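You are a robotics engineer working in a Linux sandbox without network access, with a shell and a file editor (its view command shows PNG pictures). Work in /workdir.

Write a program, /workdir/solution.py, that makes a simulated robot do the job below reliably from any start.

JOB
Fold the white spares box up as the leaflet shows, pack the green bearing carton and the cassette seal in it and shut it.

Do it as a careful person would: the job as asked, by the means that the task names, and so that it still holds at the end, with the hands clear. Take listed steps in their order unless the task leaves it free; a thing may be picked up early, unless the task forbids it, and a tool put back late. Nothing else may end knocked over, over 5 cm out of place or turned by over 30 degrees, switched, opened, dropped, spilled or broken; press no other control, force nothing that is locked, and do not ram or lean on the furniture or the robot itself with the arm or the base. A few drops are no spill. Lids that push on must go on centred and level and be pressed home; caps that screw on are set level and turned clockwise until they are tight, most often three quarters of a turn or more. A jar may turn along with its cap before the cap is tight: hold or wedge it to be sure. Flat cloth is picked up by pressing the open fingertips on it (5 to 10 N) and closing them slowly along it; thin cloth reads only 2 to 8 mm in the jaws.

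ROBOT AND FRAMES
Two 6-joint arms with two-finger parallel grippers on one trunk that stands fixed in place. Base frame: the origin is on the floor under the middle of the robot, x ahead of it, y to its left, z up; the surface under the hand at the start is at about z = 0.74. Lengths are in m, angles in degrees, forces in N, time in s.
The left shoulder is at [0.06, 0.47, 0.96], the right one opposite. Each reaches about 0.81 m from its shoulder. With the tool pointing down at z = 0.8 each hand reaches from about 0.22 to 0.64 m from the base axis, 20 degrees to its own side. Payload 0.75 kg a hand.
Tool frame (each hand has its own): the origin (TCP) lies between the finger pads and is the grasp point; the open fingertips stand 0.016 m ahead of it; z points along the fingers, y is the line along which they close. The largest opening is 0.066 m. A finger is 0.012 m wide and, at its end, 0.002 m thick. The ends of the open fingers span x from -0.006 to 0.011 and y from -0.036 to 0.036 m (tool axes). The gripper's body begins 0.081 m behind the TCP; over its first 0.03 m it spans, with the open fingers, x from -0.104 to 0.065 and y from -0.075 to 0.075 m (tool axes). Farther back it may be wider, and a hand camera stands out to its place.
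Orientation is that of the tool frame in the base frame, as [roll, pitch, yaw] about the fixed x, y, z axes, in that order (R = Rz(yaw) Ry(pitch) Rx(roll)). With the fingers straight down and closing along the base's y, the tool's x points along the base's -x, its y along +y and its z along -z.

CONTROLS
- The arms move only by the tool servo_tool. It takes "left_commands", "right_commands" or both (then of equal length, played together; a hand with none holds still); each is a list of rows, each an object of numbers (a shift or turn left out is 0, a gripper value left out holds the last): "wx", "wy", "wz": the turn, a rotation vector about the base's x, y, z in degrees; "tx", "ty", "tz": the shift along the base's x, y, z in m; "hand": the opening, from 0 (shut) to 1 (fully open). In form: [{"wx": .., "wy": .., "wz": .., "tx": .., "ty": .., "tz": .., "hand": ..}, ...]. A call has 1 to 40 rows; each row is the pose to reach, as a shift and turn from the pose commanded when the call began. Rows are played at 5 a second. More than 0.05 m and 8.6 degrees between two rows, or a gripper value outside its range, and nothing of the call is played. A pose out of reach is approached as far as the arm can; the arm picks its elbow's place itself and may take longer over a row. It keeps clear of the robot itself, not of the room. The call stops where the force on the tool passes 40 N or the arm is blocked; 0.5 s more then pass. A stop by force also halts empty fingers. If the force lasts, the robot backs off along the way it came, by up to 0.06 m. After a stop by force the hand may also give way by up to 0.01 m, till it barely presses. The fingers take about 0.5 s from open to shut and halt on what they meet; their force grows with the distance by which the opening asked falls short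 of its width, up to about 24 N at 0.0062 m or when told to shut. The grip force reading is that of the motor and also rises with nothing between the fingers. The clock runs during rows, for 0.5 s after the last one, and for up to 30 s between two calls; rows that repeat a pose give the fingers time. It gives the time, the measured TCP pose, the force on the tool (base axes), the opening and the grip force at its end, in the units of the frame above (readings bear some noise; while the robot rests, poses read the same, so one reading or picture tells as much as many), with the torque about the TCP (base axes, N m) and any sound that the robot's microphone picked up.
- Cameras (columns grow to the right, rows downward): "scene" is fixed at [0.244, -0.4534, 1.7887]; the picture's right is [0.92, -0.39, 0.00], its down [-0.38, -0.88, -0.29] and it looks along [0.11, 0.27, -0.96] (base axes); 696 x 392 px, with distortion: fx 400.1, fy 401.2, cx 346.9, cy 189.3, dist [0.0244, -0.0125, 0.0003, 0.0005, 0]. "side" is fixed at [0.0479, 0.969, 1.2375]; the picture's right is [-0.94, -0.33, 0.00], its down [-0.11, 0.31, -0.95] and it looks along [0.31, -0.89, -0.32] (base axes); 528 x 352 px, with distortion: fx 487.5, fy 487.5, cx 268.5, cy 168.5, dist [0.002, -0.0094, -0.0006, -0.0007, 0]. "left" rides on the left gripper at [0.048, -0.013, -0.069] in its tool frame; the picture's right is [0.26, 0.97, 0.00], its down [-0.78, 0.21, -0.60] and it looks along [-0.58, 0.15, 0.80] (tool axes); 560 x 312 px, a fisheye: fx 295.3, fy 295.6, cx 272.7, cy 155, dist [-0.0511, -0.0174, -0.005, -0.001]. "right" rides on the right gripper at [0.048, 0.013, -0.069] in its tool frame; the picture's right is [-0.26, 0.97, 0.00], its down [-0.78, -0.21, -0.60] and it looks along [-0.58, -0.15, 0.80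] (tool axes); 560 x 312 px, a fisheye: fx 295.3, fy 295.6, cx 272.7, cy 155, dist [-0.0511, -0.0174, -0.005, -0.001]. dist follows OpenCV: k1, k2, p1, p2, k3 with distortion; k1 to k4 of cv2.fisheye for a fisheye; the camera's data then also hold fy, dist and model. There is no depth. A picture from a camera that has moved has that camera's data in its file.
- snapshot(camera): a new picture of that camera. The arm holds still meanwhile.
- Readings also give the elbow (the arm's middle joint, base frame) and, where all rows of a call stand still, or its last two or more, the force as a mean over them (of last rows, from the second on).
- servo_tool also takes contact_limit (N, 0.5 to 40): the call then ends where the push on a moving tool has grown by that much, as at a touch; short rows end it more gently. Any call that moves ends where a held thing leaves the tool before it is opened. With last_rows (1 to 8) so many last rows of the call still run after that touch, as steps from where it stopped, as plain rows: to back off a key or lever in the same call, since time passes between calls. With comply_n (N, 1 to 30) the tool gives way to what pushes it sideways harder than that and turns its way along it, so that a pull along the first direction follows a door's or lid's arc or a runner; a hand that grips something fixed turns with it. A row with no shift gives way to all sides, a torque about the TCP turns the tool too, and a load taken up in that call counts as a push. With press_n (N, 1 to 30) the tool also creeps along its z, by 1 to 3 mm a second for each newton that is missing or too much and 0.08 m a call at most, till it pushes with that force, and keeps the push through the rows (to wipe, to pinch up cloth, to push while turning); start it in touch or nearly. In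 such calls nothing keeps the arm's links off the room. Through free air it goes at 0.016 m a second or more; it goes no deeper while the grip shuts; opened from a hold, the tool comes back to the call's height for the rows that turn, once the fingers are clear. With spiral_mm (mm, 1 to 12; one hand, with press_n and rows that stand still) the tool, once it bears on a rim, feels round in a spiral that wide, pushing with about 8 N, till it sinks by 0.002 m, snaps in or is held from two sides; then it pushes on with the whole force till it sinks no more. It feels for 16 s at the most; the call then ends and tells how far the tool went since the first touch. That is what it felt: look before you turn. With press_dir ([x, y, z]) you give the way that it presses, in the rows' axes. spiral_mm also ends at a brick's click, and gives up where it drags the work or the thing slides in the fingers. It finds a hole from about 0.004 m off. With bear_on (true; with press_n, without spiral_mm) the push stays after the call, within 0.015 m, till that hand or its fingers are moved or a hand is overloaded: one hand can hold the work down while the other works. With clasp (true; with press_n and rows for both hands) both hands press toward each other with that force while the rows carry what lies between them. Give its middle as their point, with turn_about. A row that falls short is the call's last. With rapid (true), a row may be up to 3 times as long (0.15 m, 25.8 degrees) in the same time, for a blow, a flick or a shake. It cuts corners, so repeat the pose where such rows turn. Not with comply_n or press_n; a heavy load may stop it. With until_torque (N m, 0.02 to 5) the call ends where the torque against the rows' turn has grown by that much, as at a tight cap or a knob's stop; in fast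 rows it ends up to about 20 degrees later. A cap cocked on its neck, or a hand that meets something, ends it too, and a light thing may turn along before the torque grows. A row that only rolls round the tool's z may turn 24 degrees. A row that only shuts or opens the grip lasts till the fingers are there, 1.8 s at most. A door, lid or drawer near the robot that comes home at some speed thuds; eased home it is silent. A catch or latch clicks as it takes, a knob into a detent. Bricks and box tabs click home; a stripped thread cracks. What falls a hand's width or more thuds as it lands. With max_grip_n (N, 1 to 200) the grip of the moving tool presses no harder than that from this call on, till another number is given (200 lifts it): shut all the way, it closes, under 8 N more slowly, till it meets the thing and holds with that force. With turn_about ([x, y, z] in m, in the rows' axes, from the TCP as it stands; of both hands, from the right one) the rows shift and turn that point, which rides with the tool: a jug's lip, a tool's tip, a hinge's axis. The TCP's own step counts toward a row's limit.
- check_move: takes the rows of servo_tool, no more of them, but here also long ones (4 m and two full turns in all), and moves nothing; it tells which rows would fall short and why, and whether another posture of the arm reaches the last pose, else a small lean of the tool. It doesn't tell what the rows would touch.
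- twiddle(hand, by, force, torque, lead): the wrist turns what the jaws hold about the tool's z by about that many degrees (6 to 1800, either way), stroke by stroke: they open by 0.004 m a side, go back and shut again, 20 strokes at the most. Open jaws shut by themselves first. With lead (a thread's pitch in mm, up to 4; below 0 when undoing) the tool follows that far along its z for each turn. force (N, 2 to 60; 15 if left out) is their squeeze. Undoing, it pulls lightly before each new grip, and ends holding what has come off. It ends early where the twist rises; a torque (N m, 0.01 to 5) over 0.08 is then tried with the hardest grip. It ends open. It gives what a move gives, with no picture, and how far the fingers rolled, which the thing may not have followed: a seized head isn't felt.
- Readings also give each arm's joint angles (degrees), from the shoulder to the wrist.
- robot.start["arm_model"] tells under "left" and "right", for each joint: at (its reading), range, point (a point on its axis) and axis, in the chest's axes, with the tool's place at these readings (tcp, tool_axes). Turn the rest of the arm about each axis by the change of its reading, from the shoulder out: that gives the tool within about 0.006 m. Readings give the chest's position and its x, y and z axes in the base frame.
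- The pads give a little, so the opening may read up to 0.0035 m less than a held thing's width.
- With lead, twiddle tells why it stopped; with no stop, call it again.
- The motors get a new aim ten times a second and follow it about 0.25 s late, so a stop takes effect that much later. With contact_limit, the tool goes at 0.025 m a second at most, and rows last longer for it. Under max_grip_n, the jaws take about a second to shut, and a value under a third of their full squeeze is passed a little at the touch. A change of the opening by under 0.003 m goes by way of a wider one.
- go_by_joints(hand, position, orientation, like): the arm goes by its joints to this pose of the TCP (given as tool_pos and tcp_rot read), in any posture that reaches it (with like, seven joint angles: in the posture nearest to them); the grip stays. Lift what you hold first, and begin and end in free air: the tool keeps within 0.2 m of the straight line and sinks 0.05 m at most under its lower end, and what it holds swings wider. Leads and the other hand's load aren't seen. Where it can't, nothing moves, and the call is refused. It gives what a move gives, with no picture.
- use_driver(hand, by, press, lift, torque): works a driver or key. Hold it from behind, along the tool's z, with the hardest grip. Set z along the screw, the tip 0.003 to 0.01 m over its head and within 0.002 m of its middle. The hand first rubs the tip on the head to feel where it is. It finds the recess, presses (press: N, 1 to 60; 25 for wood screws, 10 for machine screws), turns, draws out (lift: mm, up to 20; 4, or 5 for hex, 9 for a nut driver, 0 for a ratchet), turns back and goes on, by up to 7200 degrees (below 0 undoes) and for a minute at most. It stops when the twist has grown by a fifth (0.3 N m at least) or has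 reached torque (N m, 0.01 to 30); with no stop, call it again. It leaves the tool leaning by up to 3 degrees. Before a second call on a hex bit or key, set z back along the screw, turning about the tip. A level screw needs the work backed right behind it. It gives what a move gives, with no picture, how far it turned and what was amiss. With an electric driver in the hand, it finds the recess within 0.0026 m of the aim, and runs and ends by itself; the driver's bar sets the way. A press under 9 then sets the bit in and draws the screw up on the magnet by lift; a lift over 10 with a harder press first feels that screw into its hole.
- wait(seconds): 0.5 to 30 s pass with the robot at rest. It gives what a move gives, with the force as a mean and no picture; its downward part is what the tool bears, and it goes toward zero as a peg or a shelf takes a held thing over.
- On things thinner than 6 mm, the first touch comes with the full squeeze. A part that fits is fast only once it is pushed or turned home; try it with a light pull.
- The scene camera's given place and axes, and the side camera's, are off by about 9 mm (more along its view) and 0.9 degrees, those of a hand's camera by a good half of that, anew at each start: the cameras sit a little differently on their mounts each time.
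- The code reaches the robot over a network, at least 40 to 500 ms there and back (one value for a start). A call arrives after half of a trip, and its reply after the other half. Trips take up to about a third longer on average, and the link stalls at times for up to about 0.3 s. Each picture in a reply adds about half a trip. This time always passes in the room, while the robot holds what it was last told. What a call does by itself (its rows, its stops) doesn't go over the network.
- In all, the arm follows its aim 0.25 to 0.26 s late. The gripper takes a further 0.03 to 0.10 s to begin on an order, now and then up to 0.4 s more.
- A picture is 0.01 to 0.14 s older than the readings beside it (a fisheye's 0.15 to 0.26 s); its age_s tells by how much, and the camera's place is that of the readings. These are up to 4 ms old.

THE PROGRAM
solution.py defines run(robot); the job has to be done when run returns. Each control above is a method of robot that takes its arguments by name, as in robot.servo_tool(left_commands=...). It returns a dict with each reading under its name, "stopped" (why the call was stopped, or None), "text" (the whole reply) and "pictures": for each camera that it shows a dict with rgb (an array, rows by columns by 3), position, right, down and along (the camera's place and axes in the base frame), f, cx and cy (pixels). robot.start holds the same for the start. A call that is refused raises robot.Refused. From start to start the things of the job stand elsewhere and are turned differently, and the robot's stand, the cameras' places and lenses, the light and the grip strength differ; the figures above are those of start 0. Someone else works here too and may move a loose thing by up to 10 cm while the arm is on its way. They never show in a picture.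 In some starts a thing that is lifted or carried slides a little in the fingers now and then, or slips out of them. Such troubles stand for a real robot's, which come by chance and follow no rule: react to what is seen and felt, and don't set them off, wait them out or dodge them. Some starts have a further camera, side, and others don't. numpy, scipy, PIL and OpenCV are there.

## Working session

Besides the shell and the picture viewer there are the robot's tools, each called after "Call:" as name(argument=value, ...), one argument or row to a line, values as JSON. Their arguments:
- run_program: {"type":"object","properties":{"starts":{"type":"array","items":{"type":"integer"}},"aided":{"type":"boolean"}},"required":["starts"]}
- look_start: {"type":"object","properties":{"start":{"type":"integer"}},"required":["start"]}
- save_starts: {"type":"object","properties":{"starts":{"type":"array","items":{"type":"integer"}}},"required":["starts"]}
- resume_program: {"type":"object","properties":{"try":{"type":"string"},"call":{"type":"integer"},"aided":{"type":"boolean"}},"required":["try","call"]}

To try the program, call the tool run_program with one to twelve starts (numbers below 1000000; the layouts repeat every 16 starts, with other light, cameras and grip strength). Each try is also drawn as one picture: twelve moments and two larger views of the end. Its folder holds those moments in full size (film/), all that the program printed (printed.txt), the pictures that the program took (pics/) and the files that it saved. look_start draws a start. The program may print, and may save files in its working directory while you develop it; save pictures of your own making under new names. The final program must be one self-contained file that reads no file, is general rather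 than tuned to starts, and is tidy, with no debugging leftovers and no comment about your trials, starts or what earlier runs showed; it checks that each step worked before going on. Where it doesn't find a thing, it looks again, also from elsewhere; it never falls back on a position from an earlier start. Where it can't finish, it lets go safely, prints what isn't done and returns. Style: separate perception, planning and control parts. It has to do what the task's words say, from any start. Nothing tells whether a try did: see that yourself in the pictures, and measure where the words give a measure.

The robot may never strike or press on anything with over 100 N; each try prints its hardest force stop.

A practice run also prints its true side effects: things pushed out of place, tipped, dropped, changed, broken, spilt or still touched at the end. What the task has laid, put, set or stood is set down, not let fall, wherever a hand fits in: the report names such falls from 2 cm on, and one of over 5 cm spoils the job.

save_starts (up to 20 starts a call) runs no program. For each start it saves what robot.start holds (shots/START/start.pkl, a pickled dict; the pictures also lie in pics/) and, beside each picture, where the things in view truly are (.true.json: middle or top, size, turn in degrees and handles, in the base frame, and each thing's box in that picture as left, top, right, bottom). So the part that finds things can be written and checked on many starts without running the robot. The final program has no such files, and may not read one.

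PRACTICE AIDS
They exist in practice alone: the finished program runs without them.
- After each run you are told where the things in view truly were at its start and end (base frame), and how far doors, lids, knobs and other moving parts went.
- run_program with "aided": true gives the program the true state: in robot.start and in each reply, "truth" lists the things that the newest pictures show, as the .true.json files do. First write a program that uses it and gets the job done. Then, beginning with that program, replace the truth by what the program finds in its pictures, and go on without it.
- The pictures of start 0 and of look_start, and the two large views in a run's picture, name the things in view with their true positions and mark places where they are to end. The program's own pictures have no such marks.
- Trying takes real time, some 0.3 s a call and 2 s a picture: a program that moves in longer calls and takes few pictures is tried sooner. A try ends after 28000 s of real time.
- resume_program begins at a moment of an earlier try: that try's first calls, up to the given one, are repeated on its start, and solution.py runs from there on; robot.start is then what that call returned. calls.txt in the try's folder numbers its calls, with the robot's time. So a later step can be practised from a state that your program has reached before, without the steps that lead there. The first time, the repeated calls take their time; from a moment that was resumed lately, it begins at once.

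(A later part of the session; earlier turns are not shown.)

```bash
cd /workdir; cat dev/d_control.py dev/e_plan.py
```

```text
# ======================================================================================
# Control: fingertip paths, with the joints' sag and friction made up for
# ======================================================================================

ROW_TIME = 0.2
SAG = np.array([0, 2.2, 1.8, 6.0, 2.5, 0])
FRICTION = np.array([0.15, 0.0, 0.25, 0.1, 0.2, 0.15])
LOAD_FRICTION = np.array([0, 1.8, 1.1, 3.0, 2.0, 0])
STIFFNESS = np.array([43, 265, 227, 10, 37, 10])


class Way:
    """A waypoint: the point between the fingertips, the tool's axes, the opening and the force that
    the tips are to exert (None: as before)."""

    def __init__(self, tip=None, R=None, width=None, push=None):
        self.tip, self.R, self.width, self.push = tip, R, width, push


class Arm:
    """What one arm reads, what it is meant to do, and what it was told in order to do so."""

    adrift = False

    def __init__(self, hand, start):
        self.hand = hand
        self.kin = Kinematics(start["arm_model"][hand], np.array(start["chest position"]))
        self.read(start)
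        self.aim_width = self.width
        self.anchor()

    def read(self, reply):
        R = Rotation.from_euler("xyz", reply[self.hand + "_tcp_rot"], degrees=True).as_matrix()
        self.q = self.kin.inverse(np.array(reply[self.hand + "_tool_pos"]), R)
        self.width = reply[self.hand + "_width"]
        self.force = np.array(reply[self.hand + "_force"])

    def anchor(self):
        """Take the measured posture as the aim."""
        self.aim, self.lag, self.push, self.adrift = self.q.copy(), np.zeros(6), np.zeros(3), True
        self.told = self.kin.forward(self.command_for(self.q, self.lag, self.push))[:2]

    def command_for(self, q, lag, push):
        levers = self.kin.levers(q)
        tcp, R, points, axes = self.kin.forward(q)
        bend = np.degrees(np.cross(axes, tcp + R[:, 2] * TIP_AHEAD - points) @ push / STIFFNESS)
        return q + bend - SAG * levers + lag * (FRICTION + LOAD_FRICTION * np.abs(levers))

    def learn(self, before):
        """After a move through free air, put what is left of the error down to the commanded pose."""
        error = self.q - self.aim
        if not self.adrift:
            stuck_short = (np.abs(self.q - before) < 0.1) & (error * self.lag > 0)
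            error = np.where(stuck_short, 0, np.clip(0.8 * error, -0.6, 0.6))
        self.told, self.adrift = self.kin.forward(self.kin.inverse(*self.told) + error)[:2], False


class Motion:
    """Plays fingertip paths, given in the true frame that the tracker has worked out."""

    def __init__(self, robot, arms, tracker):
        self.robot, self.arms, self.tracker = robot, arms, tracker
        self.reply = robot.start

    def call(self, name, **arguments):
        self.reply = getattr(self.robot, name)(**arguments)
        if "left_tool_pos" in self.reply:
            for arm in self.arms.values():
                arm.read(self.reply)
        return self.reply

    def pose(self, hand):
        """Where the fingertips are."""
        return self.tracker.tip_pose(hand, self.arms[hand].q)

    def aim(self, hand):
        """Where the fingertips are meant to be."""
        return self.tracker.tip_pose(hand, self.arms[hand].aim)

    def rows_of(self, hand, ways, speed, spin, each=None):
        """Cut a path into steps of one row's time."""
        (tip, R), width, push, steps = self.aim(hand), self.arms[hand].aim_width, self.arms[hand].push, []
        for way in ways:
            shift = np.zeros(3) if way.tip is None else np.asarray(way.tip) - tip
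            swing = np.zeros(3) if way.R is None else to_rotvec(way.R @ R.T)
            grow = 0 if way.width is None else way.width - width
            load = np.zeros(3) if way.push is None else np.asarray(way.push) - push
            seconds = each or max(np.linalg.norm(shift) / speed, np.linalg.norm(swing) / spin,
                                  np.linalg.norm(load) / 15, 0.01)
            count = int(np.ceil(seconds / ROW_TIME))
            steps += [(tip + shift * u, from_rotvec(swing * u) @ R, width + grow * u, push + load * u)
                      for u in np.arange(1, count + 1) / count]
            tip, R, width, push = steps[-1]
        return steps

    def move(self, speed=0.12, spin=28, free=(), options=None, **paths):
        """Play the hands' paths together. Hands named in `free` end in free air, so their error is learnt."""
        return self.play({hand: self.rows_of(hand, ways, speed, spin) for hand, ways in paths.items()}, free, options)

    def together(self, seconds, **paths):
        """Play paths of equally many waypoints in step with each other."""
        return self.play({hand: self.rows_of(hand, ways, None, None, seconds / len(ways)) for hand, ways in paths.items()})

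    def play(self, steps, free=(), options=None):
        count = max(map(len, steps.values()))
        plans, before = {}, {hand: self.arms[hand].q.copy() for hand in steps}
        for hand, rows in steps.items():
            arm, plans[hand] = self.arms[hand], []
            lag, last = arm.lag, arm.q if hand in free else arm.aim
            for tip, R, width, push in rows + rows[-1:] * (count - len(rows)):
                q = self.tracker.joints_for(hand, tip, R)
                if arm.kin.margin(q) < -4:
                    raise GiveUp(f"the {hand} hand cannot reach {np.round(tip, 3)}")
                lag, last = np.clip(lag + (q - last) / 0.12, -1, 1), q
                plans[hand].append((q, lag, width, push, arm.kin.forward(arm.command_for(q, lag, push))[:2]))
        if not self.send(plans, options or {}):
            return False
        for hand in free:
            self.arms[hand].learn(before[hand])
        return True

    def send(self, plans, options):
        """Send the planned rows, 40 a call, halving any step that is too long for one row."""
        hands, rows = list(plans), []
        last = {hand: self.arms[hand].told for hand in hands}
        for entries in zip(*plans.values()):
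            entries = dict(zip(hands, entries))
            gaps = {h: (e[4][0] - last[h][0], to_rotvec(e[4][1] @ last[h][1].T)) for h, e in entries.items()}
            parts = int(max(max(np.linalg.norm(d) / 0.049, np.linalg.norm(w) / 8.4) for d, w in gaps.values())) + 1
            rows += [{h: (*entries[h][:4], (last[h][0] + d * u, from_rotvec(w * u) @ last[h][1]))
                      for h, (d, w) in gaps.items()} for u in np.arange(1, parts + 1) / parts]
            last = {hand: entries[hand][4] for hand in hands}
        for first in range(0, len(rows), 40):
            batch, commands = rows[first:first + 40], {}
            for hand in hands:
                p0, R0 = self.arms[hand].told
                commands[hand + "_commands"] = [
                    dict(zip(("tx", "ty", "tz", "wx", "wy", "wz", "hand"),
                             map(float, (*(p - p0), *to_rotvec(R @ R0.T), np.clip(width / FULL_OPEN, 0, 1)))))
                    for _, _, width, _, (p, R) in (row[hand] for row in batch)]
            reply = self.call("servo_tool", **commands, **options)
            for hand in hands:
                arm = self.arms[hand]
                arm.aim, arm.lag, arm.aim_width, arm.push, arm.told = batch[-1][hand]
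            if reply["stopped"] or "out of reach" in reply["text"]:
                for hand in hands:
                    self.arms[hand].anchor()
                return False
        return True

    def settle(self, tolerance=0.0012, tries=4, **targets):
        """Correct hands in free air until their fingertips are at the target points."""
        for _ in range(tries):
            off = [hand for hand, tip in targets.items() if np.linalg.norm(self.pose(hand)[0] - tip) > tolerance]
            if not off:
                return
            self.move(free=off, **{hand: [Way(targets[hand])] for hand in off})

    def go(self, speed=0.15, tolerance=None, **paths):
        """Move through free air, and settle at the end if a tolerance is given."""
        done = self.move(speed=speed, spin=35, free=list(paths), **paths)
        if done and tolerance:
            self.settle(tolerance, **{hand: self.aim(hand)[0] for hand in paths})
        return done


# ======================================================================================
# Planning: postures and free paths for the hands
# ======================================================================================

# Boxes (lowest and highest corner) that the arms keep out of: the robot's beam, the leaflet, the tote.
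KEEP_OUT = np.array([[(-1, -1, 0), (0.185, 1, 0.88)], [(0.66, -0.55, 0), (1, 0.1, 0.79)],
                     [(0.69, -0.55, 0), (1, 0.1, 0.88)], [(0.72, -0.55, 0), (1, 0.1, 1.02)],
                     [(0.27, 0.385, 0), (0.85, 0.85, 0.88)]])
FINGER_BALLS = np.array([0, 1, 2, 5, 6, 7])


def bearing_of(v):
    return np.degrees(np.arctan2(v[1], v[0]))


def lowest_corner(R, width=0.0):
    """From the point between the fingertips to the fingertips' lowest corner."""
    corners = np.array([(x, y, 0) for x in (-0.0048, 0.0048) for y in (-width / 2 - 0.002, width / 2 + 0.002)]) @ R.T
    return corners[corners[:, 2] < corners[:, 2].min() + 3e-4].mean(0)


class Planner:
    """Finds postures and paths with room to spare. The frame of work is the box's (mm, z up from the table)."""

    def __init__(self, arms, tracker):
        self.arms, self.tracker = arms, tracker

    def at(self, x, y, z):
        box = self.tracker["box"]
        return np.array([box[0], box[1], TABLE_Z]) + self.axes() @ np.array([x, y, z]) / 1000

    def axes(self):
        return rot_z(self.tracker["box"][5])

    def local(self, point):
        return (point - self.at(0, 0, 0)) @ self.axes() * 1000

    def lean(self, yaw, tilt=0.0, toward=0.0, sideways=0.0):
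        """Tool axes in the box's frame, rolled by `sideways` about the level line along `toward`."""
        return self.axes() @ turn(rot_z(toward) @ EX, sideways) @ pointing(yaw, tilt, toward)

    def hinge(self, crease, **angles):
        """A point on a crease and the direction about which it folds."""
        R, t = self.tracker.frames(**angles)[crease]
        return R @ PANELS[crease].pivot + t, R @ PANELS[crease].axis

    def joints(self, hand, way):
        return self.tracker.joints_for(hand, way.tip, way.R)

    def balls(self, hand, q, width):
        """Balls (x, y, z, radius) that cover the hand and the forearm."""
        tcp, R = self.tracker.tool_pose(hand, q)
        elbow, wrist = self.arms[hand].kin.forward(q + self.tracker[hand + " joints"])[2][2:4]
        balls, u = hand_balls(hand, width), np.linspace(0, 1, 7)[:, None]
        return np.r_[np.c_[tcp + balls[:, :3] @ R.T, balls[:, 3]], np.c_[wrist + (elbow - wrist) * u, 0.04 + 0.02 * u]]

    def other_balls(self, hand, way=None):
        other = HANDS[hand == "left"]
        if way is None:
            return self.balls(other, self.arms[other].q, self.arms[other].width)
        return self.balls(other, self.joints(other, way), way.width)

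    def room(self, hand, q, width, other, frames, touching=False):
        """Least clearance (mm) or joint margin (degrees) of a posture. Touching fingers do not count."""
        margin = Kinematics.margin(q)
        if margin < 0:
            return margin - 50
        balls = self.balls(hand, q, width)
        gaps = [(np.linalg.norm(balls[:, None, :3] - other[:, :3], axis=2) - balls[:, 3:] - other[:, 3]).min() - 0.012]
        outside = np.maximum(KEEP_OUT[:, 0] - balls[:, None, :3], balls[:, None, :3] - KEEP_OUT[:, 1])
        gaps.append((np.linalg.norm(np.maximum(outside, 0), axis=2) - balls[:, 3:]).min())
        if touching:
            balls = np.delete(balls, FINGER_BALLS, 0)
        gaps.append((balls[:, 2] - balls[:, 3]).min() - TABLE_Z)
        for name, (R, t) in frames.items():
            spots = (balls[:, :3] - t) @ R
            beside = np.maximum((spots @ PANELS[name].normals.T - PANELS[name].limits).max(1), 0)
            gaps.append((np.hypot(beside, spots[:, 2]) - balls[:, 3]).min() - CARD / 2)
        return min(margin, 1000 * min(gaps))

    def choose(self, hand, options, others=(None,), enough=12):
        """Of options (cost, key, [(way, frames), ...]), the key of the one with most room for its cost."""
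        other = np.vstack([self.other_balls(hand, way) for way in others])
        best = (-np.inf, None, -np.inf)
        for cost, key, path in sorted(options, key=lambda option: option[0]):
            room, last = enough, None
            for way, frames in path:
                if room - cost <= best[0]:
                    break
                q = self.joints(hand, way)
                jump = last is not None and np.abs(q - last).max() > 150
                room, last = -99 if jump else min(room, self.room(hand, q, way.width, other, frames, True)), q
            if room - cost > best[0]:
                best = (room - cost, key, room)
        self.least_room = best[2]
        if best[2] < -6:
            raise GiveUp(f"the {hand} hand finds no posture with enough room")
        return best[1]

    def pin(self, hand, spots, others=(None,), states=None):
        """A posture for shut fingers pressing down on one of the spots, the first ones by choice."""
        states, options = states or [self.tracker.frames()], []
        for number, spot in enumerate(spots):
            away = bearing_of(spot - self.arms[hand].kin.shoulder)
            for tilt in (0, 12, 22, 30, 37, 43):
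                for swerve in (0, -25, 25, -50, 50) if tilt else (0,):
                    for yaw in range(-120, 121, 30):
                        R = pointing(away + yaw, tilt, away + swerve)
                        way = Way(spot - lowest_corner(R), R, 0.0)
                        cost = number + tilt / 15 + abs(yaw) / 150 + abs(swerve) / 60
                        options.append((cost, way, [(way, frames) for frames in states]))
        return self.choose(hand, options, others)

    def route(self, hand, goal):
        """Waypoints through free air to `goal`, along straight lines in the joints."""
        arm, other, frames = self.arms[hand], self.other_balls(hand), self.tracker.frames()
        width = max(arm.width, goal.width)
        start, end = arm.aim, self.joints(hand, goal)
        needed = [min(14, self.room(hand, q, width, other, frames) - 1) for q in (start, end)]

        def line(q0, q1):
            count = int(np.abs((q1 - q0) * [1, 1, 1, 0.4, 0.6, 0.3]).max() / 2.5) + 1
            return [q0 + (q1 - q0) * u for u in np.arange(1, count + 1) / count]

        def raised(q, height):
            tip, R = self.tracker.tip_pose(hand, q)
            return self.tracker.joints_for(hand, tip + height * EZ, R)

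        def spare(q):
            need = min(14, *(n + 0.5 * np.abs(q - e)[:3].max() for n, e in zip(needed, (start, end))))
            return self.room(hand, q, width, other, frames) - need

        random, best = np.random.default_rng(0), (-np.inf, None)
        plans = [[]] + [[raised(start, h), raised(end, h)] for h in (0.03, 0.07, 0.12, 0.2)]
        for _ in range(80):
            middle = (start + end) / 2 + random.normal(0, [14, 10, 12, 15, 15, 15]) - [0, 14, 4, 0, 0, 0]
            plans.append([raised(start, random.uniform(0, 0.08)), middle, raised(end, random.uniform(0, 0.08))])
        for corners in plans:
            corners = [start, *corners, end]
            path, least = [q for q0, q1 in zip(corners, corners[1:]) for q in line(q0, q1)], np.inf
            for q in path:
                least = min(least, spare(q))
                if least <= best[0]:
                    break
            best = max(best, (least, path), key=lambda entry: entry[0])
            if least >= 0:
                break
        if best[0] < -12:
            raise GiveUp(f"the {hand} hand finds no free path")
        return [Way(*self.tracker.tip_pose(hand, q), goal.width) for q in best[1]]

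    def park(self, hand):
        s = 1 if hand == "left" else -1
        return Way(np.array([0.27, s * 0.42 - 0.13 * (s < 0), 0.99]), pointing(-20 * s), FULL_OPEN)

    def view(self, hand, target, yaw, distance):
        """A posture from which the hand's camera sees `target`, as steeply as the arm allows."""
        place, axes = camera_mount(hand)
        sight = unit(axes @ [0, -0.2, 1])
        other, frames = self.other_balls(hand), self.tracker.frames()
        for tilt in range(-24, 45, 3):
            R = pointing(yaw, tilt, yaw)
            way = Way(target - R @ (sight * distance + place - EZ * TIP_AHEAD), R, FULL_OPEN)
            if self.room(hand, self.joints(hand, way), FULL_OPEN, other, frames) > 8:
                return way
        return None
```

```bash
cd /workdir; cat dev/a_geom.py dev/b_box.py
```

```text
"""Fold the white spares box, pack the bearing carton and the cassette seal, and shut the box."""
from itertools import product

import cv2
import numpy as np
from scipy.ndimage import gaussian_filter, map_coordinates
from scipy.spatial.transform import Rotation

# ======================================================================================
# Geometry: frames, the arms, the hands and the cameras
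# ======================================================================================

HANDS = ("left", "right")
EX, EY, EZ = np.eye(3)
TABLE_Z = 0.740
TIP_AHEAD = 0.016
FULL_OPEN = 0.066


class GiveUp(Exception):
    """The job cannot be carried on."""


def unit(v):
    v = np.asarray(v, float)
    return v / np.linalg.norm(v, axis=-1, keepdims=True)


def from_rotvec(w):
    return Rotation.from_rotvec(w, degrees=True).as_matrix()


def to_rotvec(R):
    return Rotation.from_matrix(R).as_rotvec(degrees=True)


def turn(axis, degrees):
    return from_rotvec(unit(axis) * degrees)


def rot_y(degrees):
    c, s = np.cos(np.radians(degrees)), np.sin(np.radians(degrees))
    return np.array([[c, 0, s], [0, 1, 0], [-s, 0, c]])


def rot_z(degrees):
    c, s = np.cos(np.radians(degrees)), np.sin(np.radians(degrees))
    return np.array([[c, -s, 0], [s, c, 0], [0, 0, 1]])


def wrap(degrees):
    return (degrees + 180) % 360 - 180


def nearest_rotation(M):
    U, _, V = np.linalg.svd(M)
    return U @ V


def pointing(yaw, tilt=0.0, toward=0.0):
    """Fingers down, turned by `yaw`, then leant by `tilt` so that they point to the bearing `toward`."""
    return rot_z(toward) @ rot_y(-tilt) @ rot_z(yaw - toward) @ rot_y(180)


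class Kinematics:
    """An arm with a ball wrist. Angles: bearing, upper arm from upright, elbow bend, roll, pitch, roll."""

    def __init__(self, model, chest):
        point = np.array(model["point"]) + chest
        self.shoulder = point[1]
        self.upper = np.linalg.norm(point[3] - point[1])
        self.fore = np.linalg.norm(point[5] - point[3])
        self.hand = np.linalg.norm(np.array(model["tcp"]) + chest - point[5])

    def forward(self, q):
        """TCP, tool axes, and a point and the direction of each joint's axis."""
        R1 = rot_z(q[0])
        R3 = R1 @ rot_y(q[1] + q[2])
        R4 = R3 @ rot_z(q[3])
        R = R4 @ rot_y(q[4]) @ rot_z(q[5])
        elbow = self.shoulder + R1 @ rot_y(q[1])[:, 2] * self.upper
        wrist = elbow + R3[:, 2] * self.fore
        points = np.array([self.shoulder, self.shoulder, elbow, wrist, wrist, wrist])
        axes = np.array([EZ, R1[:, 1], R1[:, 1], R3[:, 2], R4[:, 1], R[:, 2]])
        return wrist + R[:, 2] * self.hand, R, points, axes

    def inverse(self, tcp, R):
        d = tcp - R[:, 2] * self.hand - self.shoulder
        cosine = (d @ d - self.upper ** 2 - self.fore ** 2) / (2 * self.upper * self.fore)
        bend = np.arccos(np.clip(cosine, -1, 1))
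        upper = np.arctan2(np.hypot(d[0], d[1]), d[2]) - np.arctan2(
            self.fore * np.sin(bend), self.upper + self.fore * np.cos(bend))
        q = np.degrees([np.arctan2(d[1], d[0]), upper, bend])
        W = (rot_z(q[0]) @ rot_y(q[1] + q[2])).T @ R
        return np.r_[q, np.degrees([np.arctan2(W[1, 2], W[0, 2]), np.arccos(np.clip(W[2, 2], -1, 1)),
                                    np.arctan2(W[2, 1], -W[2, 0])])]

    @staticmethod
    def margin(q):
        """Degrees left to the nearest joint limit or singular posture."""
        return min(77 - q[1], q[2] - 18, 155 - q[2], 150 - abs(q[3]), q[4] - 12, 121 - q[4], 168 - abs(q[5]))

    def levers(self, q):
        """Lever of the hand's weight about each joint."""
        _, R, points, axes = self.forward(q)
        return -np.cross(axes, points[4] + 0.08 * R[:, 2] - points)[:, 2]


def camera_mount(hand):
    """Place and axes of a hand's camera in its tool frame."""
    s = -1 if hand == "left" else 1
    right, along = unit([-0.26 * s, 0.97, 0]), unit([-0.58, -0.15 * s, 0.80])
    return np.array([0.048, 0.013 * s, -0.069]), nearest_rotation(np.c_[right, np.cross(along, right), along])


def finger_hull(side, width):
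    """Corners of one finger in the tool frame."""
    sections = [(16, -4.8, 4.8, 0, 2), (-40, -25, 22, 5, 24), (-60, -27, 26, 2, 25), (-81, -27, 26, 2, 25)]
    return np.array([(x, side * (500 * width + y), z) for z, x0, x1, y0, y1 in sections
                     for x in (x0, x1) for y in (y0, y1)]) / 1000


def finger_points(depth):
    """Corners of the shut fingers' last `depth`, in the tool's axes, from the point between their tips."""
    hulls = [finger_hull(side, 0.0) for side in (-1, 1)]
    rings = [hull[:4] + (hull[4:8] - hull[:4]) * u for hull in hulls for u in (0, depth / 0.056)]
    return np.vstack(rings) - TIP_AHEAD * EZ


def hand_balls(hand, width):
    """Balls (x, y, z, radius) in the tool frame that cover the hand."""
    balls = [(0, s * (500 * width + y), z, r) for s in (-1, 1)
             for y, z, r in ((1, 12, 6), (3, 2, 10), (7, -12, 15), (12, -32, 22), (14, -60, 26))]
    balls += [(x, y, -96, 22) for x in (-14, 14) for y in (-58, -29, 0, 29, 58)]
    balls += [(0, 0, z, 36) for z in (-125, -160, -195)]
    balls += [(-97, 0, -112, 33), (-55, 0, -132, 24), (54, -13 if hand == "left" else 13, -78, 17)]
    return np.array(balls, float) / 1000


class Camera:
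    """A picture with its lens and its place."""

    def __init__(self, picture):
        self.rgb = np.asarray(picture["rgb"])
        self.place = np.array(picture["position"], float)
        self.axes = nearest_rotation(np.c_[picture["right"], picture["down"], picture["along"]])
        self.focal = np.array([picture["f"], picture.get("fy", picture["f"])], float)
        self.centre = np.array([picture["cx"], picture["cy"]], float)
        self.dist = np.array(picture.get("dist", [0] * 5), float)
        self.fisheye = picture.get("model") == "fisheye"

    def project(self, points):
        X, k = (np.asarray(points) - self.place) @ self.axes, self.dist
        if self.fisheye:
            r = np.hypot(X[..., 0], X[..., 1]) + 1e-12
            angle = np.arctan2(r, X[..., 2])
            a2 = np.minimum(angle, 1.3) ** 2
            bent = angle * (1 + a2 * (k[0] + a2 * (k[1] + a2 * (k[2] + a2 * k[3]))))
            return X[..., :2] * (bent / r)[..., None] * self.focal + self.centre
        x, y = (X[..., i] / np.maximum(X[..., 2], 1e-3) for i in (0, 1))
        r2 = np.minimum(x * x + y * y, 2)
        gain = 1 + r2 * (k[0] + r2 * (k[1] + r2 * k[4]))
        return np.stack([x * gain + 2 * k[2] * x * y + k[3] * (r2 + 2 * x * x),
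                         y * gain + k[2] * (r2 + 2 * y * y) + 2 * k[3] * x * y], -1) * self.focal + self.centre

    def rays(self, pixels):
        """Unit directions, in the base frame, of an (n, 2) array of pixels."""
        K = np.array([[self.focal[0], 0, self.centre[0]], [0, self.focal[1], self.centre[1]], [0, 0, 1]])
        undistort = cv2.fisheye.undistortPoints if self.fisheye else cv2.undistortPoints
        flat = undistort(np.ascontiguousarray(pixels, float).reshape(-1, 1, 2), K, self.dist).reshape(-1, 2)
        return unit(np.c_[flat, np.ones(len(flat))]) @ self.axes.T

    def on_plane(self, pixels, z):
        d = self.rays(pixels)
        return self.place + d * ((z - self.place[2]) / d[:, 2])[:, None]

    def normals(self, points, tangents, outward):
        """Pixels of edge points, and the unit normals of those edges in the picture."""
        pixels = self.project(points)
        along = self.project(points + 1e-3 * tangents) - pixels
        normal = unit(np.c_[-along[:, 1], along[:, 0]] + 1e-12)
        side = ((self.project(points + 1e-3 * outward) - pixels) * normal).sum(1)
        return pixels, normal * np.where(side < 0, -1, 1)[:, None]

    def gradient(self, points, normal):
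        """How far a pixel moves along `normal` for each metre that its point moves."""
        pixels = self.project(points)
        return np.stack([((self.project(points + 1e-4 * e) - pixels) * normal).sum(1) for e in np.eye(3)], 1) / 1e-4


# ======================================================================================
# The box: panels and creases. Box frame: origin in the middle of the floor panel, x to the far
# side wall, y to the double front wall, z up from the middle of the card.
# ======================================================================================

CARD = 0.0027


class Panel:
    """A convex piece of the blank (mm), hinged to its parent along the first side of its outline."""

    def __init__(self, parent, pivot, axis, outline):
        self.parent = parent
        self.pivot = np.array([*pivot, 0.0]) / 1000
        self.axis = np.array([*axis, 0.0])
        self.outline = np.c_[np.array(outline) / 1000, np.zeros(len(outline))]
        self.sides = np.roll(self.outline, -1, 0) - self.outline
        normals = unit(np.cross(self.sides, EZ))
        self.normals = normals * np.sign(((self.outline - self.outline.mean(0)) * normals).sum(1))[:, None]
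        self.limits = (self.normals * self.outline).sum(1)


def make_panels():
    def band(parent, y0, y1, half0, half1, sense):
        return Panel(parent, (0, y0), (sense, 0), [(-half0, y0), (half0, y0), (half1, y1), (-half1, y1)])

    panels = {"floor": band(None, -101.5, 101.5, 96.5, 96.5, 1),
              "front": band("floor", 101.5, 152, 97, 97, 1),
              "rim": band("front", 152, 158, 94, 94, 1),
              "inner": band("rim", 158, 205.5, 94, 91.5, 1),
              "back": band("floor", -101.5, -152, 96.5, 96.5, -1),
              "lid": band("back", -152, -344, 92, 92, -1),
              "flap": band("lid", -344, -387, 86, 76, -1)}
    for s, side in ((1, "far"), (-1, "near")):
        def mirrored(points):
            return [(s * x, y) for x, y in points]
        panels[side] = Panel("floor", (s * 96.5, 0), (0, -s),
                             mirrored([(96.5, -98), (96.5, 98), (146.5, 98), (146.5, -98)]))
        for e, end in ((1, "front"), (-1, "back")):
            ear = [(99.5, 98), (144.5, 98), (144.5, 135), (135, 157), (99.5, 157)]
            panels[f"{side} {end} ear"] = Panel(side, (0, e * 98), (e, 0), mirrored([(x, e * y) for x, y in ear]))
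        wing = [(92, -338), (92, -160), (103, -163), (114, -171), (125, -186), (134, -206), (134, -323)]
        panels[f"{side} wing"] = Panel("lid", (s * 92, 0), (0, -s), mirrored(wing))
    return panels


PANELS = make_panels()
CREASES = [name for name in PANELS if name != "floor"]


def panel_frames(angles, R=np.eye(3), t=np.zeros(3)):
    """For each panel the rotation and shift that take it from the flat blank to its folded place."""
    frames = {"floor": (R, t)}
    for name in CREASES:
        panel = PANELS[name]
        R0, t0 = frames[panel.parent]
        fold = turn(panel.axis, angles.get(name, 0.0))
        frames[name] = (R0 @ fold, t0 + R0 @ (panel.pivot - fold @ panel.pivot))
    return frames


def first_hit(frames, origin, directions):
    """Distance along each ray to the nearest panel (inf where there is none), and that panel's number."""
    nearest, which = np.full(len(directions), np.inf), np.full(len(directions), -1)
    for number, (name, (R, t)) in enumerate(frames.items()):
        o, d = (origin - t) @ R, directions @ R
        reach = -o[2] / np.where(np.abs(d[:, 2]) < 1e-9, 1e-9, d[:, 2])
        spot = o + d * reach[:, None]
        hit = (reach > 0) & (reach < nearest) & (spot @ PANELS[name].normals.T <= PANELS[name].limits).all(1)
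        nearest[hit], which[hit] = reach[hit], number
    return nearest, which


def make_features():
    """Points on the blank's cut edges, creases and slots: panel, kind, place, direction, outward normal."""
    rows = []

    def add(name, kind, start, side, normal):
        length = np.linalg.norm(side)
        for u in np.arange(0.004, length - 0.002, 0.005):
            rows.append((name, kind, start + side * u / length, side / length, normal))

    for name in CREASES:
        panel = PANELS[name]
        for i, (start, side, normal) in enumerate(zip(panel.outline, panel.sides, panel.normals)):
            carries_child = i == 2 and name in ("front", "rim", "back") or name == "lid" or (
                name in ("far", "near") and i != 2)
            if i == 0 or not carries_child:
                add(name, "crease" if i == 0 else "cut", start, side, normal)
    for s in (-1, 1):
        add("floor", "slot", np.array([s * 0.035, 0.094, 0]), EX * s * 0.036, EY)
    names, kinds, points, tangents, normals = map(np.array, zip(*rows))
    tabs = (names == "inner") & (normals[:, 1] > 0.9) & (np.abs(np.abs(points[:, 0]) - 0.053) < 0.017)
    points[tabs, 1] += 0.0025
    return names, kinds, points, tangents, normals


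F_PANEL, F_KIND, F_POINT, F_TANGENT, F_NORMAL = make_features()


def carried_by(crease):
    """Names of the panels that turn with a crease."""
    names = [crease]
    for name in CREASES:
        if PANELS[name].parent in names:
            names.append(name)
    return names


F_MOVED_BY = {name: np.isin(F_PANEL, carried_by(name)) for name in CREASES}
```

```bash
cd /workdir; cat dev/c_percept.py
```

```text
# ======================================================================================
# Perception: one filter holds the box's place and folds, and the errors of arms and cameras
# ======================================================================================

RAD = np.pi / 180


def profiles(image, pixels, normal, offsets):
    spots = pixels[:, None] + normal[:, None] * offsets[None, :, None]
    return map_coordinates(image, [spots[..., 1], spots[..., 0]], order=1, mode="constant", cval=np.nan)


def peaks(score, offsets):
    """Offset and height of the best inner peak in each row; height 0 where there is none."""
    with np.errstate(invalid="ignore"):
        inner = (score[:, 1:-1] >= score[:, :-2]) & (score[:, 1:-1] >= score[:, 2:])
    k = np.where(inner, score[:, 1:-1], 0).argmax(1)
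    row = np.arange(len(score))
    a, b, c = (np.nan_to_num(score[row, k + i]) for i in range(3))
    fine = np.clip((a - c) / (2 * (a - 2 * b + c) - 1e-9), -0.5, 0.5)
    return offsets[k + 1] + fine * (offsets[1] - offsets[0]), np.where(inner[row, k], b, 0)


class Tracker:
    """An iterated Kalman filter on picture edges. Lengths in m, angles in degrees."""

    def __init__(self, arms):
        self.arms = arms
        blocks = [("box", [1, 1, 3e-4, 0.05, 0.05, 90]), ("scene", [0.008] * 2 + [0.012] + [0.7] * 3),
                  ("scene jitter", [3e-4] * 3 + [0.01] * 3)] + [(name, [0.3]) for name in CREASES]
        for hand in HANDS:
            blocks += [(hand + " joints", [0.8, 0.8, 0.8, 2.5, 2.5, 2.5]), (hand + " tool", [0.002] * 3),
                       (hand + " mount", [0.005] * 3 + [0.4] * 3), (hand + " local", [0.0012] * 3 + [0.2] * 3)]
        ends = np.cumsum([len(sigma) for _, sigma in blocks])
        self.at = {name: np.arange(end - len(sigma), end) for (name, sigma), end in zip(blocks, ends)}
        self.sigma = np.concatenate([sigma for _, sigma in blocks])
        self.x, self.P = np.zeros(ends[-1]), np.diag(self.sigma ** 2)
        self.x[2] = TABLE_Z + CARD / 2
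        self.seen_from = {hand: (np.zeros(3), np.eye(3)) for hand in HANDS}

    def __getitem__(self, name):
        return self.x[self.at[name]]

    def angle(self, crease):
        return float(self[crease][0])

    def spread(self, name):
        return np.sqrt(np.diag(self.P)[self.at[name]])

    def forget(self, index, value, sigma):
        self.x[index] = value
        self.P[index, :] = self.P[:, index] = 0
        self.P[index, index] = np.square(sigma)

    def expect(self, crease, angle, sigma):
        self.forget(self.at[crease], angle, sigma)

    def loosen(self, shift, twist):
        """The box may have slid."""
        self.P[[0, 1, 5], [0, 1, 5]] += np.square([shift, shift, twist])

    def moved_to(self, place, shift, twist):
        self.x[[0, 1, 5]] = place
        self.loosen(shift, twist)

    def box_frame(self):
        x = self["box"]
        return from_rotvec([x[3], x[4], 0]) @ rot_z(x[5]), x[:3]

    def frames(self, **changed):
        return panel_frames({**{name: self.angle(name) for name in CREASES}, **changed}, *self.box_frame())

    # ---- arms and cameras

    def kinship(self, hand, tcp, R):
        """How much of the error found in the hand's last picture holds at this pose."""
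        tcp0, R0 = self.seen_from[hand]
        return np.exp(-np.linalg.norm(tcp - tcp0) / 0.25 - np.linalg.norm(R - R0) / 2.5)

    def tool_pose(self, hand, q):
        tcp, R, _, _ = self.arms[hand].kin.forward(q + self[hand + " joints"])
        local = self[hand + " local"] * self.kinship(hand, *self.arms[hand].kin.forward(q)[:2])
        return tcp + R @ self[hand + " tool"] + local[:3], from_rotvec(local[3:]) @ R

    def tip_pose(self, hand, q):
        tcp, R = self.tool_pose(hand, q)
        return tcp + R[:, 2] * TIP_AHEAD, R

    def joints_for(self, hand, tip, R):
        kin, local = self.arms[hand].kin, np.zeros(6)
        for _ in range(2):
            plain = from_rotvec(-local[3:]) @ R
            tcp = tip - R[:, 2] * TIP_AHEAD - local[:3] - plain @ self[hand + " tool"]
            q = kin.inverse(tcp, plain) - self[hand + " joints"]
            local = self[hand + " local"] * self.kinship(hand, *kin.forward(q)[:2])
        return q

    def take_in(self, name, picture):
        """Make a camera of a new picture, and renew the part of its error that is not lasting."""
        camera = Camera(picture)
        camera.name, camera.given = name, (camera.place, camera.axes)
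        camera.light = gaussian_filter(np.log(camera.rgb.mean(2) + 6), 0.7)
        if name == "scene":
            index, keep = self.at["scene jitter"], 0.0
        else:
            place, axes = camera_mount(name)
            R = camera.axes @ axes.T
            tcp = camera.place - R @ place
            camera.q, camera.width = self.arms[name].kin.inverse(tcp, R), self.arms[name].width
            index, keep = self.at[name + " local"], 0.97 * self.kinship(name, tcp, R)
            self.seen_from[name] = (tcp, R)
        self.x[index] *= keep
        self.P[index, :] *= keep
        self.P[:, index] *= keep
        self.P[index, index] += (1 - keep ** 2) * self.sigma[index] ** 2
        self.place(camera)
        return camera

    def place(self, camera):
        """Put a camera where the filter has it; return how its shift and turn follow from the state."""
        A = np.zeros((6, len(self.x)))
        if camera.name == "scene":
            error = self["scene"] + self["scene jitter"]
            camera.place, camera.axes = camera.given[0] + error[:3], from_rotvec(error[3:]) @ camera.given[1]
            A[:, self.at["scene"]] = A[:, self.at["scene jitter"]] = np.diag([1, 1, 1, RAD, RAD, RAD])
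            return A
        hand = camera.name
        (tcp, R), (place, axes), mount = self.tool_pose(hand, camera.q), camera_mount(hand), self[hand + " mount"]
        camera.place, camera.axes = tcp + R @ (place + mount[:3]), R @ from_rotvec(mount[3:]) @ axes
        _, _, points, directions = self.arms[hand].kin.forward(camera.q + self[hand + " joints"])
        A[:, self.at[hand + " joints"]] = RAD * np.c_[np.cross(directions, camera.place - points), directions].T
        A[:3, self.at[hand + " tool"]] = A[:3, self.at[hand + " mount"][:3]] = R
        A[3:, self.at[hand + " mount"][3:]] = RAD * R
        A[:3, self.at[hand + " local"][:3]] = np.eye(3)
        A[:, self.at[hand + " local"][3:]] = RAD * np.c_[np.cross(np.eye(3), camera.place - tcp), np.eye(3)].T
        return A

    def hidden(self, camera):
        """Mask of what the robot covers in a picture, and of a fisheye's dark rim."""
        mask = np.zeros(camera.rgb.shape[:2], np.uint8)
        for hand, arm in self.arms.items():
            if hand == camera.name:
                tcp, R = self.tool_pose(hand, camera.q)
                for side in (-1, 1):
                    hull = finger_hull(side, camera.width)
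                    for k in (0, 4, 8):
                        cloud = hull[k:k + 8, None] + (hull[k:k + 8] - hull[k:k + 8, None]) * 0.5
                        pixels = camera.project(tcp + cloud.reshape(-1, 3) @ R.T)
                        cv2.fillConvexPoly(mask, cv2.convexHull(np.clip(pixels, -2e3, 2e3).astype(np.int32)), 1)
                continue
            tcp, R = self.tool_pose(hand, arm.q)
            joints = arm.kin.forward(arm.q + self[hand + " joints"])[2]
            balls = hand_balls(hand, arm.width)
            balls = [(tcp + R @ b[:3], b[3] + 0.002) for b in balls] + [
                (a + (b - a) * u, 0.04 + 0.03 * near_elbow) for a, b in (joints[1:3], joints[[3, 2]])
                for u, near_elbow in zip(np.linspace(0, 1, 13), np.linspace(0, 1, 13) ** 2)]
            for centre, radius in balls:
                sight = centre - camera.place
                if unit(sight) @ camera.axes[:, 2] > 0.3 and np.linalg.norm(sight) > 1.2 * radius:
                    u = unit(np.cross(sight, camera.axes[:, 1]))
                    a = np.linspace(0, 2 * np.pi, 12)[:, None]
                    ring = centre + radius * (np.cos(a) * u + np.sin(a) * np.cross(unit(sight), u))
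                    cv2.fillConvexPoly(mask, cv2.convexHull(camera.project(ring).astype(np.int32)), 1)
        if camera.fisheye:
            v, u = np.indices(mask.shape)
            mask[np.hypot(u - camera.centre[0], v - camera.centre[1]) > 0.9 * camera.focal[0]] = 1
        return cv2.dilate(mask, np.ones((5, 5) if camera.fisheye else (3, 3), np.uint8)) > 0

    # ---- fitting

    def fit(self, measure, reaches):
        """Update the state by `measure(reach)`, which gives pixel errors, their slopes and their weights."""
        x0, information = self.x.copy(), np.linalg.inv(self.P)
        for reach in reaches:
            error, H, weight = measure(reach)
            scale, step = max(0.6, reach / 4), np.zeros(len(x0))
            for _ in range(4):
                w = weight / (1 + ((error - H @ step) / scale) ** 2) ** 1.5 / (2 * scale) ** 2
                total = information + H.T @ (H * w[:, None])
                step = np.linalg.solve(total, H.T @ (w * error) - information @ (self.x - x0))
            self.x += step
        self.P = np.linalg.inv(total)
        return np.abs(error - H @ step) < 1.2

    def fit_fingers(self, camera):
        """Find where the hand's camera sits by the outline of the open fingers; return the share that fits."""
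        hand, rows = camera.name, []
        for s in (-1, 1):
            for a, b, n in (((4.8, -0.3, 16), (-4.8, -0.3, 16), 6), ((-4.8, -0.3, 16), (-15.6, 2.7, -14), 14),
                            ((4.8, 1.9, 16), (10.9, 14.9, -14), 14)):
                a, b, inside = (np.array([x, s * (500 * camera.width + y), z]) / 1000 for x, y, z in (a, b, (0, 5, 0)))
                rows += [(a + (b - a) * u, unit(b - a), unit(a + (b - a) * u - inside))
                         for u in (np.arange(n) + 1.2) / (n + 1.4)]
        edge = [np.array(column) for column in zip(*rows)]

        def outline():
            self.place(camera)
            tcp, R = self.tool_pose(hand, camera.q)
            points = tcp + edge[0] @ R.T
            return (R, points, *camera.normals(points, edge[1] @ R.T, edge[2] @ R.T))

        def measure(reach):
            R, points, pixels, normal = outline()
            offsets = np.arange(-reach - 1.5, reach + 1.6, 0.5)
            light = np.exp(profiles(camera.light, pixels, normal, offsets))
            error, height = peaks((light[:, 4:] - light[:, :-4]) / light[:, :-4] ** 0.5, offsets[2:-2])
            slope, H = -camera.gradient(points, normal), np.zeros((len(points), len(self.x)))
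            H[:, self.at[hand + " mount"]] = np.c_[slope @ R, RAD * np.cross(points - camera.place, slope) @ R]
            return error, H, 1.0 * (height > 1.5)

        _, _, pixels, normal = outline()
        shifts = np.mgrid[-40:41:2, -40:41:2].reshape(2, -1).T
        dark = np.minimum(camera.light, np.percentile(camera.light, 8) + 0.9)
        spots = [(pixels + k * normal + shifts[:, None]).round().astype(int) for k in (5, -5)]
        outer, inner = (dark[s[..., 1].clip(0, len(dark) - 1), s[..., 0]] for s in spots)
        shift = shifts[(outer - inner).sum(1).argmax()]
        x0, information = self.x.copy(), np.linalg.inv(self.P)
        index = self.at[hand + " mount"][:3]
        slide = -(camera.axes[:, :2] @ (shift / camera.focal) * 0.095) @ self.tool_pose(hand, camera.q)[1]
        self.x[index] += slide
        self.P[index, index] += 0.004 ** 2
        share = self.fit(measure, (12, 8, 5, 3, 2)).mean()
        if share < 0.6:
            self.x, self.P = x0, np.linalg.inv(information)
        return share

    def features(self, camera, frames, chosen):
        """The chosen feature points as a picture shows them, and the kind of mark each should make."""
        index = np.nonzero(chosen)[0]
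        number = np.array([list(frames).index(name) for name in F_PANEL[index]])
        Rs, ts = (np.array([frame[i] for frame in frames.values()])[number] for i in (0, 1))
        points, tangents, outward = (np.einsum("nij,nj->ni", Rs, a[index]) for a in (F_POINT, F_TANGENT, F_NORMAL))
        points, face = points + ts, Rs[:, :, 2]
        parent = np.array([frames[PANELS[name].parent or name][0][:, 2] for name in F_PANEL[index]])
        flat = (F_KIND[index] != "cut") & ((face * parent).sum(1) > 0.985)
        bent = (F_KIND[index] == "crease") & ~flat
        sight = unit(points - camera.place)
        near_face = face * -np.sign((face * sight).sum(1))[:, None]
        outward[bent] = unit(-face[bent] - parent[bent] + 0.2 * outward[bent])
        points += np.where(bent[:, None], outward, near_face) * CARD / 2
        pixels, normal = camera.normals(points, tangents, outward)
        height, width = camera.light.shape
        seen = (pixels > 3).all(1) & (pixels < [width - 4, height - 4]).all(1) & (sight @ camera.axes[:, 2] > 0.4)
        reach, hit = first_hit(frames, camera.place, sight)
        seen &= (reach > np.linalg.norm(points - camera.place, axis=1) - 0.006) | (hit == number)
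        seen &= np.abs((face * sight).sum(1)) > 0.15
        margin = np.clip(0.003 * camera.focal[0] / np.linalg.norm(points - camera.place, axis=1), 2.5, 8)[:, None]
        safe = np.where(seen[:, None], pixels, camera.centre)
        behind = first_hit(frames, camera.place, camera.rays(safe + margin * normal))[0]
        gap = behind - np.linalg.norm(points - camera.place, axis=1)
        mark = np.where(flat, "line", np.where(np.isinf(behind), "outline", "shade"))
        slit = (mark == "shade") & ~bent & (gap < 0.008)
        seen &= ~slit & ~(bent & (mark == "shade"))
        return index[seen], points[seen], pixels[seen], normal[seen], mark[seen]

    @staticmethod
    def strength(light, mark):
        """How well each spot of a profile (half-pixel steps) shows its mark; 6 samples are lost at each end."""
        fall = light[:, 4:-8] - light[:, 8:-4] + 0 * (light[:, :-12] + light[:, 12:])
        groove = np.minimum(light[:, :-12], light[:, 12:]) - light[:, 6:-6]
        return np.where((mark == "line")[:, None], 4 * groove,
                        np.where((mark == "outline")[:, None], fall, 1.5 * np.abs(fall)))

    def fit_box(self, camera, reach, without=()):
        """Fit the box to a picture; return how many points agree and their share of those that should."""
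        light = np.where(self.hidden(camera), np.nan, camera.light)
        chosen = ~np.isin(F_PANEL, [name for crease in without for name in carried_by(crease)])

        def measure(reach):
            A, frames = self.place(camera), self.frames()
            index, points, pixels, normal, mark = self.features(camera, frames, chosen)
            offsets = np.arange(-reach - 3.5, reach + 3.6, 0.5)
            score = self.strength(profiles(light, pixels, normal, offsets), mark)
            error, height = peaks(score * np.exp(-0.5 * (offsets[6:-6] / reach) ** 2), offsets[6:-6])
            slope = camera.gradient(points, normal)
            H = -np.c_[slope, np.cross(points - camera.place, slope)] @ A
            H[:, :6] += np.c_[slope, RAD * np.cross(points - self["box"][:3], slope)]
            for name in CREASES:
                R, t = frames[name]
                lever = np.cross(points - R @ PANELS[name].pivot - t, slope) @ (R @ PANELS[name].axis)
                H[:, self.at[name][0]] = RAD * lever * F_MOVED_BY[name][index]
            weight = np.clip(height / 0.12 - 0.4, 0, 1) * np.where(mark == "outline", 1, 0.5 if reach < 9 else 0)
            clear = ~np.isnan(score[:, len(offsets) // 2 - 6])
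            camera.marks = index[clear], pixels[clear], mark[clear], weight[clear]
            return error[clear], H[clear], weight[clear]

        reaches = [r for r in (45, 35, 26, 20, 15, 11, 8, 6, 4.5) if r <= reach] + [3, 3]
        agree = self.fit(measure, reaches) & (camera.marks[3] > 0)
        camera.agree = agree
        self.place(camera)
        outline = camera.marks[2] == "outline"
        return int(agree.sum()), agree[outline].sum() / max(1, outline.sum())

    def find_blank(self, camera):
        """Search the table in the scene picture for the flat blank, and start the box's state there."""
        cell, z = 0.004, TABLE_Z + CARD
        xs, ys = np.arange(0.0, 0.95, cell), np.arange(-0.95, 0.65, cell)
        grid = np.stack([*np.meshgrid(xs, ys, indexing="ij"), np.full((len(xs), len(ys)), z)], -1)
        pixels = camera.project(grid)
        top = map_coordinates(np.where(self.hidden(camera), np.nan, camera.light), [pixels[..., 1], pixels[..., 0]],
                              order=1, cval=np.nan)
        white = np.nanpercentile(top, 96)
        top = np.nan_to_num(np.clip((top - white + 0.45) / 0.2, -1, 1)).astype(np.float32)
        best = (-np.inf,)
        for yaw in np.arange(-180, 180, 3):
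            shape = np.zeros((221, 221), np.uint8)
            for panel in PANELS.values():
                corners = (panel.outline @ rot_z(yaw).T)[:, 1::-1] / cell + 110
                cv2.fillConvexPoly(shape, corners.round().astype(np.int32), 1)
            ring = cv2.dilate(shape, np.ones((11, 11), np.uint8)) - shape
            score = cv2.filter2D(top, -1, (0.5 * shape - ring).astype(np.float32), borderType=cv2.BORDER_CONSTANT)
            i, j = np.unravel_index(score.argmax(), score.shape)
            best = max(best, (score[i, j] / (0.5 * shape.sum() + ring.sum()), xs[i], ys[j], yaw))
        self.forget([0, 1, 5], best[1:], [0.1, 0.1, 20])
        return best[0]
```

```bash
cd /workdir; tail -32 runs/042_start11/printed.txt | cut -c1-230; ls runs/042_start11 runs/042_start11/film | head -40; tail -16 runs/042_start11/calls.txt | cut -c1-150
```

```text
335 lead | r [  29.7 -198.   232.4] e[-0.3  2.3  0.1] F[-8. -4. -5.] w2 back=42 fbe=85 flap=25 lid=30 [382 -134 741 11 0]
337 lead | r [  33.  -258.8  188.7] e[ 3.  -3.8  5.6] F[-1.  4. -2.] w2 back=35 flap=96 lid=15 nw=88 [382 -134 741 12 0]
338 lead | r [  31.8 -186.7  236.3] e[ 1.8 -2.7  1.8] F[-2.  1. -8.] w2 back=50 flap=56 lid=22 [383 -134 741 12 0]
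340 lead | r [ 29.7 -28.3 245.2] e[-0.4  0.8  1.9] F[ -7. -13.  -9.] w2 back=88 fbe=90 flap=35 nbe=90 [384 -134 743 12 1]
341 lead | r [  31.2 -167.1  240.2] e[ 1.1 -1.2  0.6] F[10.  8. -0.] w2 back=48 fbe=86 flap=52 lid=31 nbe=86 [383 -134 741 12 0]
343 free | r [  14.9 -131.4  281.6] e[-0.6  0.4  2.7] F[-4. -6. -2.] w35 back=43 [382 -134 741 12 0]
344 sync TRUE {'back': 43.4, 'far': 88.4, 'fbe': 84.9, 'fw': 89.8, 'flap': 51.8, 'front': 89.6, 'inner': 103.1, 'lid': 31.1, 'near': 88.5, 'nbe': 85.0, 'nfe': 89.6, 'rim': 75.8} [ 0.382 -0.134  0.741 12.     0.   ]
== flap at call 344
    choose right room 7 tip [ 97. -20.  19.] tilt 4 to 180 bracket 90 (0.0s)
355 sync TRUE {'back': 41.6, 'fw': 89.8, 'flap': 51.8, 'lid': 31.2, 'nbe': 84.7, 'nw': 88.2} [ 0.346 -0.132  0.741 20.     0.   ]
    choose left room 3 tip [190. 258.  10.] tilt 35 to -88 bracket -88 (0.2s)
357 grip | l [190.8 256.6  10.2] e[ 0.9 -1.4  0.4] F[-5.  1.  3.] w51  [346 -132 741 20 0]
363 over | l [ 15.7 -19.   82. ] e[-0.8  1.5 -1.4] F[ 1. -3.  3.] w51 back=42 [346 -132 741 20 0]
364 down | l [ 16.8 -20.    7. ] e[ 0.3  0.4 -1.4] F[-3.  3.  5.] w51  [346 -133 741 20 0]
    choose left room 7 tip [140. 182.   8.] tilt 16 to -32 bracket -32 (0.0s)
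368 grip | l [140.2 183.    6.9] e[ 0.4  0.5 -1.4] F[-0.  1.  6.] w55  [348 -131 741 20 0]
373 over | l [-16.2  42.6  81.9] e[ 1.8  0.1 -0.2] F[ 2. -4. -0.] w55  [348 -131 741 20 0]
374 down | l [-18.2  44.7   4.9] e[-0.2  2.2 -2.1] F[-1.  1.  7.] w55  [348 -131 741 20 0]
378 sync TRUE {'back': 41.1, 'fw': 89.8, 'flap': 51.8, 'lid': 31.1, 'nbe': 84.7, 'nw': 88.2} [ 0.348 -0.131  0.741 20.     0.   ]
== packed at call 378
    choose right room 12 tip [   0. -184.   39.] tilt 47 to 90 bracket -0 (0.0s)
    choose left room -2 tip [  0. 105.  32.] tilt 32 to -90 bracket 0 (0.0s)
383 swing | l [  1.  104.4  31.6] e[ 1.  -0.6 -0.4] F[-2.  5.  3.] w0 | r [   0.4 -158.9   53.4] e[ 0.4  1.7 -1. ] F[ 7. -0. -6.] w66 back=54 lid=36 [349 -135 741 20 0]
384 swing | l [  1.  104.2  31.6] e[ 1.  -0.8 -0.4] F[-2.  5.  2.] w0 | r [  -0.1 -122.3   62.5] e[-0.1  6.6  1. ] F[ 9.  1. -6.] w66 back=74 fbe=88 lid=46 nbe=88 [349 -135 741 20 0]
385 swing | l [  1.  104.1  31.6] e[ 1.  -0.9 -0.4] F[-2.  5.  2.] w0 | r [ -0.5 -89.1  59.5] e[-0.6  8.1  3.2] F[ 0. -4.  6.] w66 back=89 lid=54 [349 -135 741 20 0]
386 swing | l [  1.1 104.1  31.5] e[ 1.1 -0.9 -0.5] F[-2.  6.  2.] w0 | r [ -0.5 -89.   59.4] e[-0.5  6.4  4.8] F[-1. -5.  9.] w66  [349 -135 741 20 0]
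387 swing | l [  1.2 104.2  31.4] e[ 1.2 -0.8 -0.6] F[-3.  8.  2.] w0 | r [ -0.1 -88.6  59.5] e[-0.2  5.   7.8] F[-5. -7. 18.] w66  [349 -135 741 20 0]
389 cup | l [  0.8 155.5  40.2] e[-0.5  1.3 -1.1] F[ 4. -8. -4.] w0 | r [ -3.9 -92.3  49.4] e[-3.9 -1.9 -4.8] F[ 7.  3. -2.] w56 back=86 flap=44 lid=76 [348 -135 741 20 0]
390 cup | l [  0.8 155.5  40.4] e[-0.5  1.3 -1. ] F[ 4. -7. -4.] w0 | r [ -3.8 -89.7  50. ] e[-3.9 -4.2 -5.3] F[ 6.  3. -3.] w46 back=90 [349 -136 741 20 0]
391 sync TRUE {'back': 89.5, 'fbe': 89.8, 'fw': 89.8, 'flap': 44.1, 'front': 89.6, 'inner': 103.4, 'lid': 77.5, 'near': 88.5, 'nbe': 89.6, 'nfe': 89.6, 'nw': 88.1, 'rim': 75.6} [ 0.349 -0.136  0.741 20.     0.   ]
== cup at call 391
== end at call 391
runs/042_start11:
calls.txt
ck_cup.pkl
ck_end.pkl
ck_flap.pkl
ck_packed.pkl
film
film.png
pics
printed.txt
solution.py

runs/042_start11/film:
00_840s.png
01_840s.png
02_840s.png
03_879s.png
04_913s.png
05_913s.png
06_965s.png
07_965s.png
08_965s.png
09_989s.png
10_989s.png
11_989s.png
376 958.0 s servo_tool
377 965.0 s servo_tool
378 965.1 s snapshot
379 970.7 s servo_tool
380 971.5 s servo_tool
381 972.7 s servo_tool
382 978.4 s servo_tool
383 980.4 s servo_tool
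384 981.7 s servo_tool
385 983.2 s servo_tool
386 984.0 s servo_tool
387 984.9 s servo_tool
388 986.5 s servo_tool
389 988.0 s servo_tool
390 989.2 s servo_tool
391 989.3 s snapshot
```

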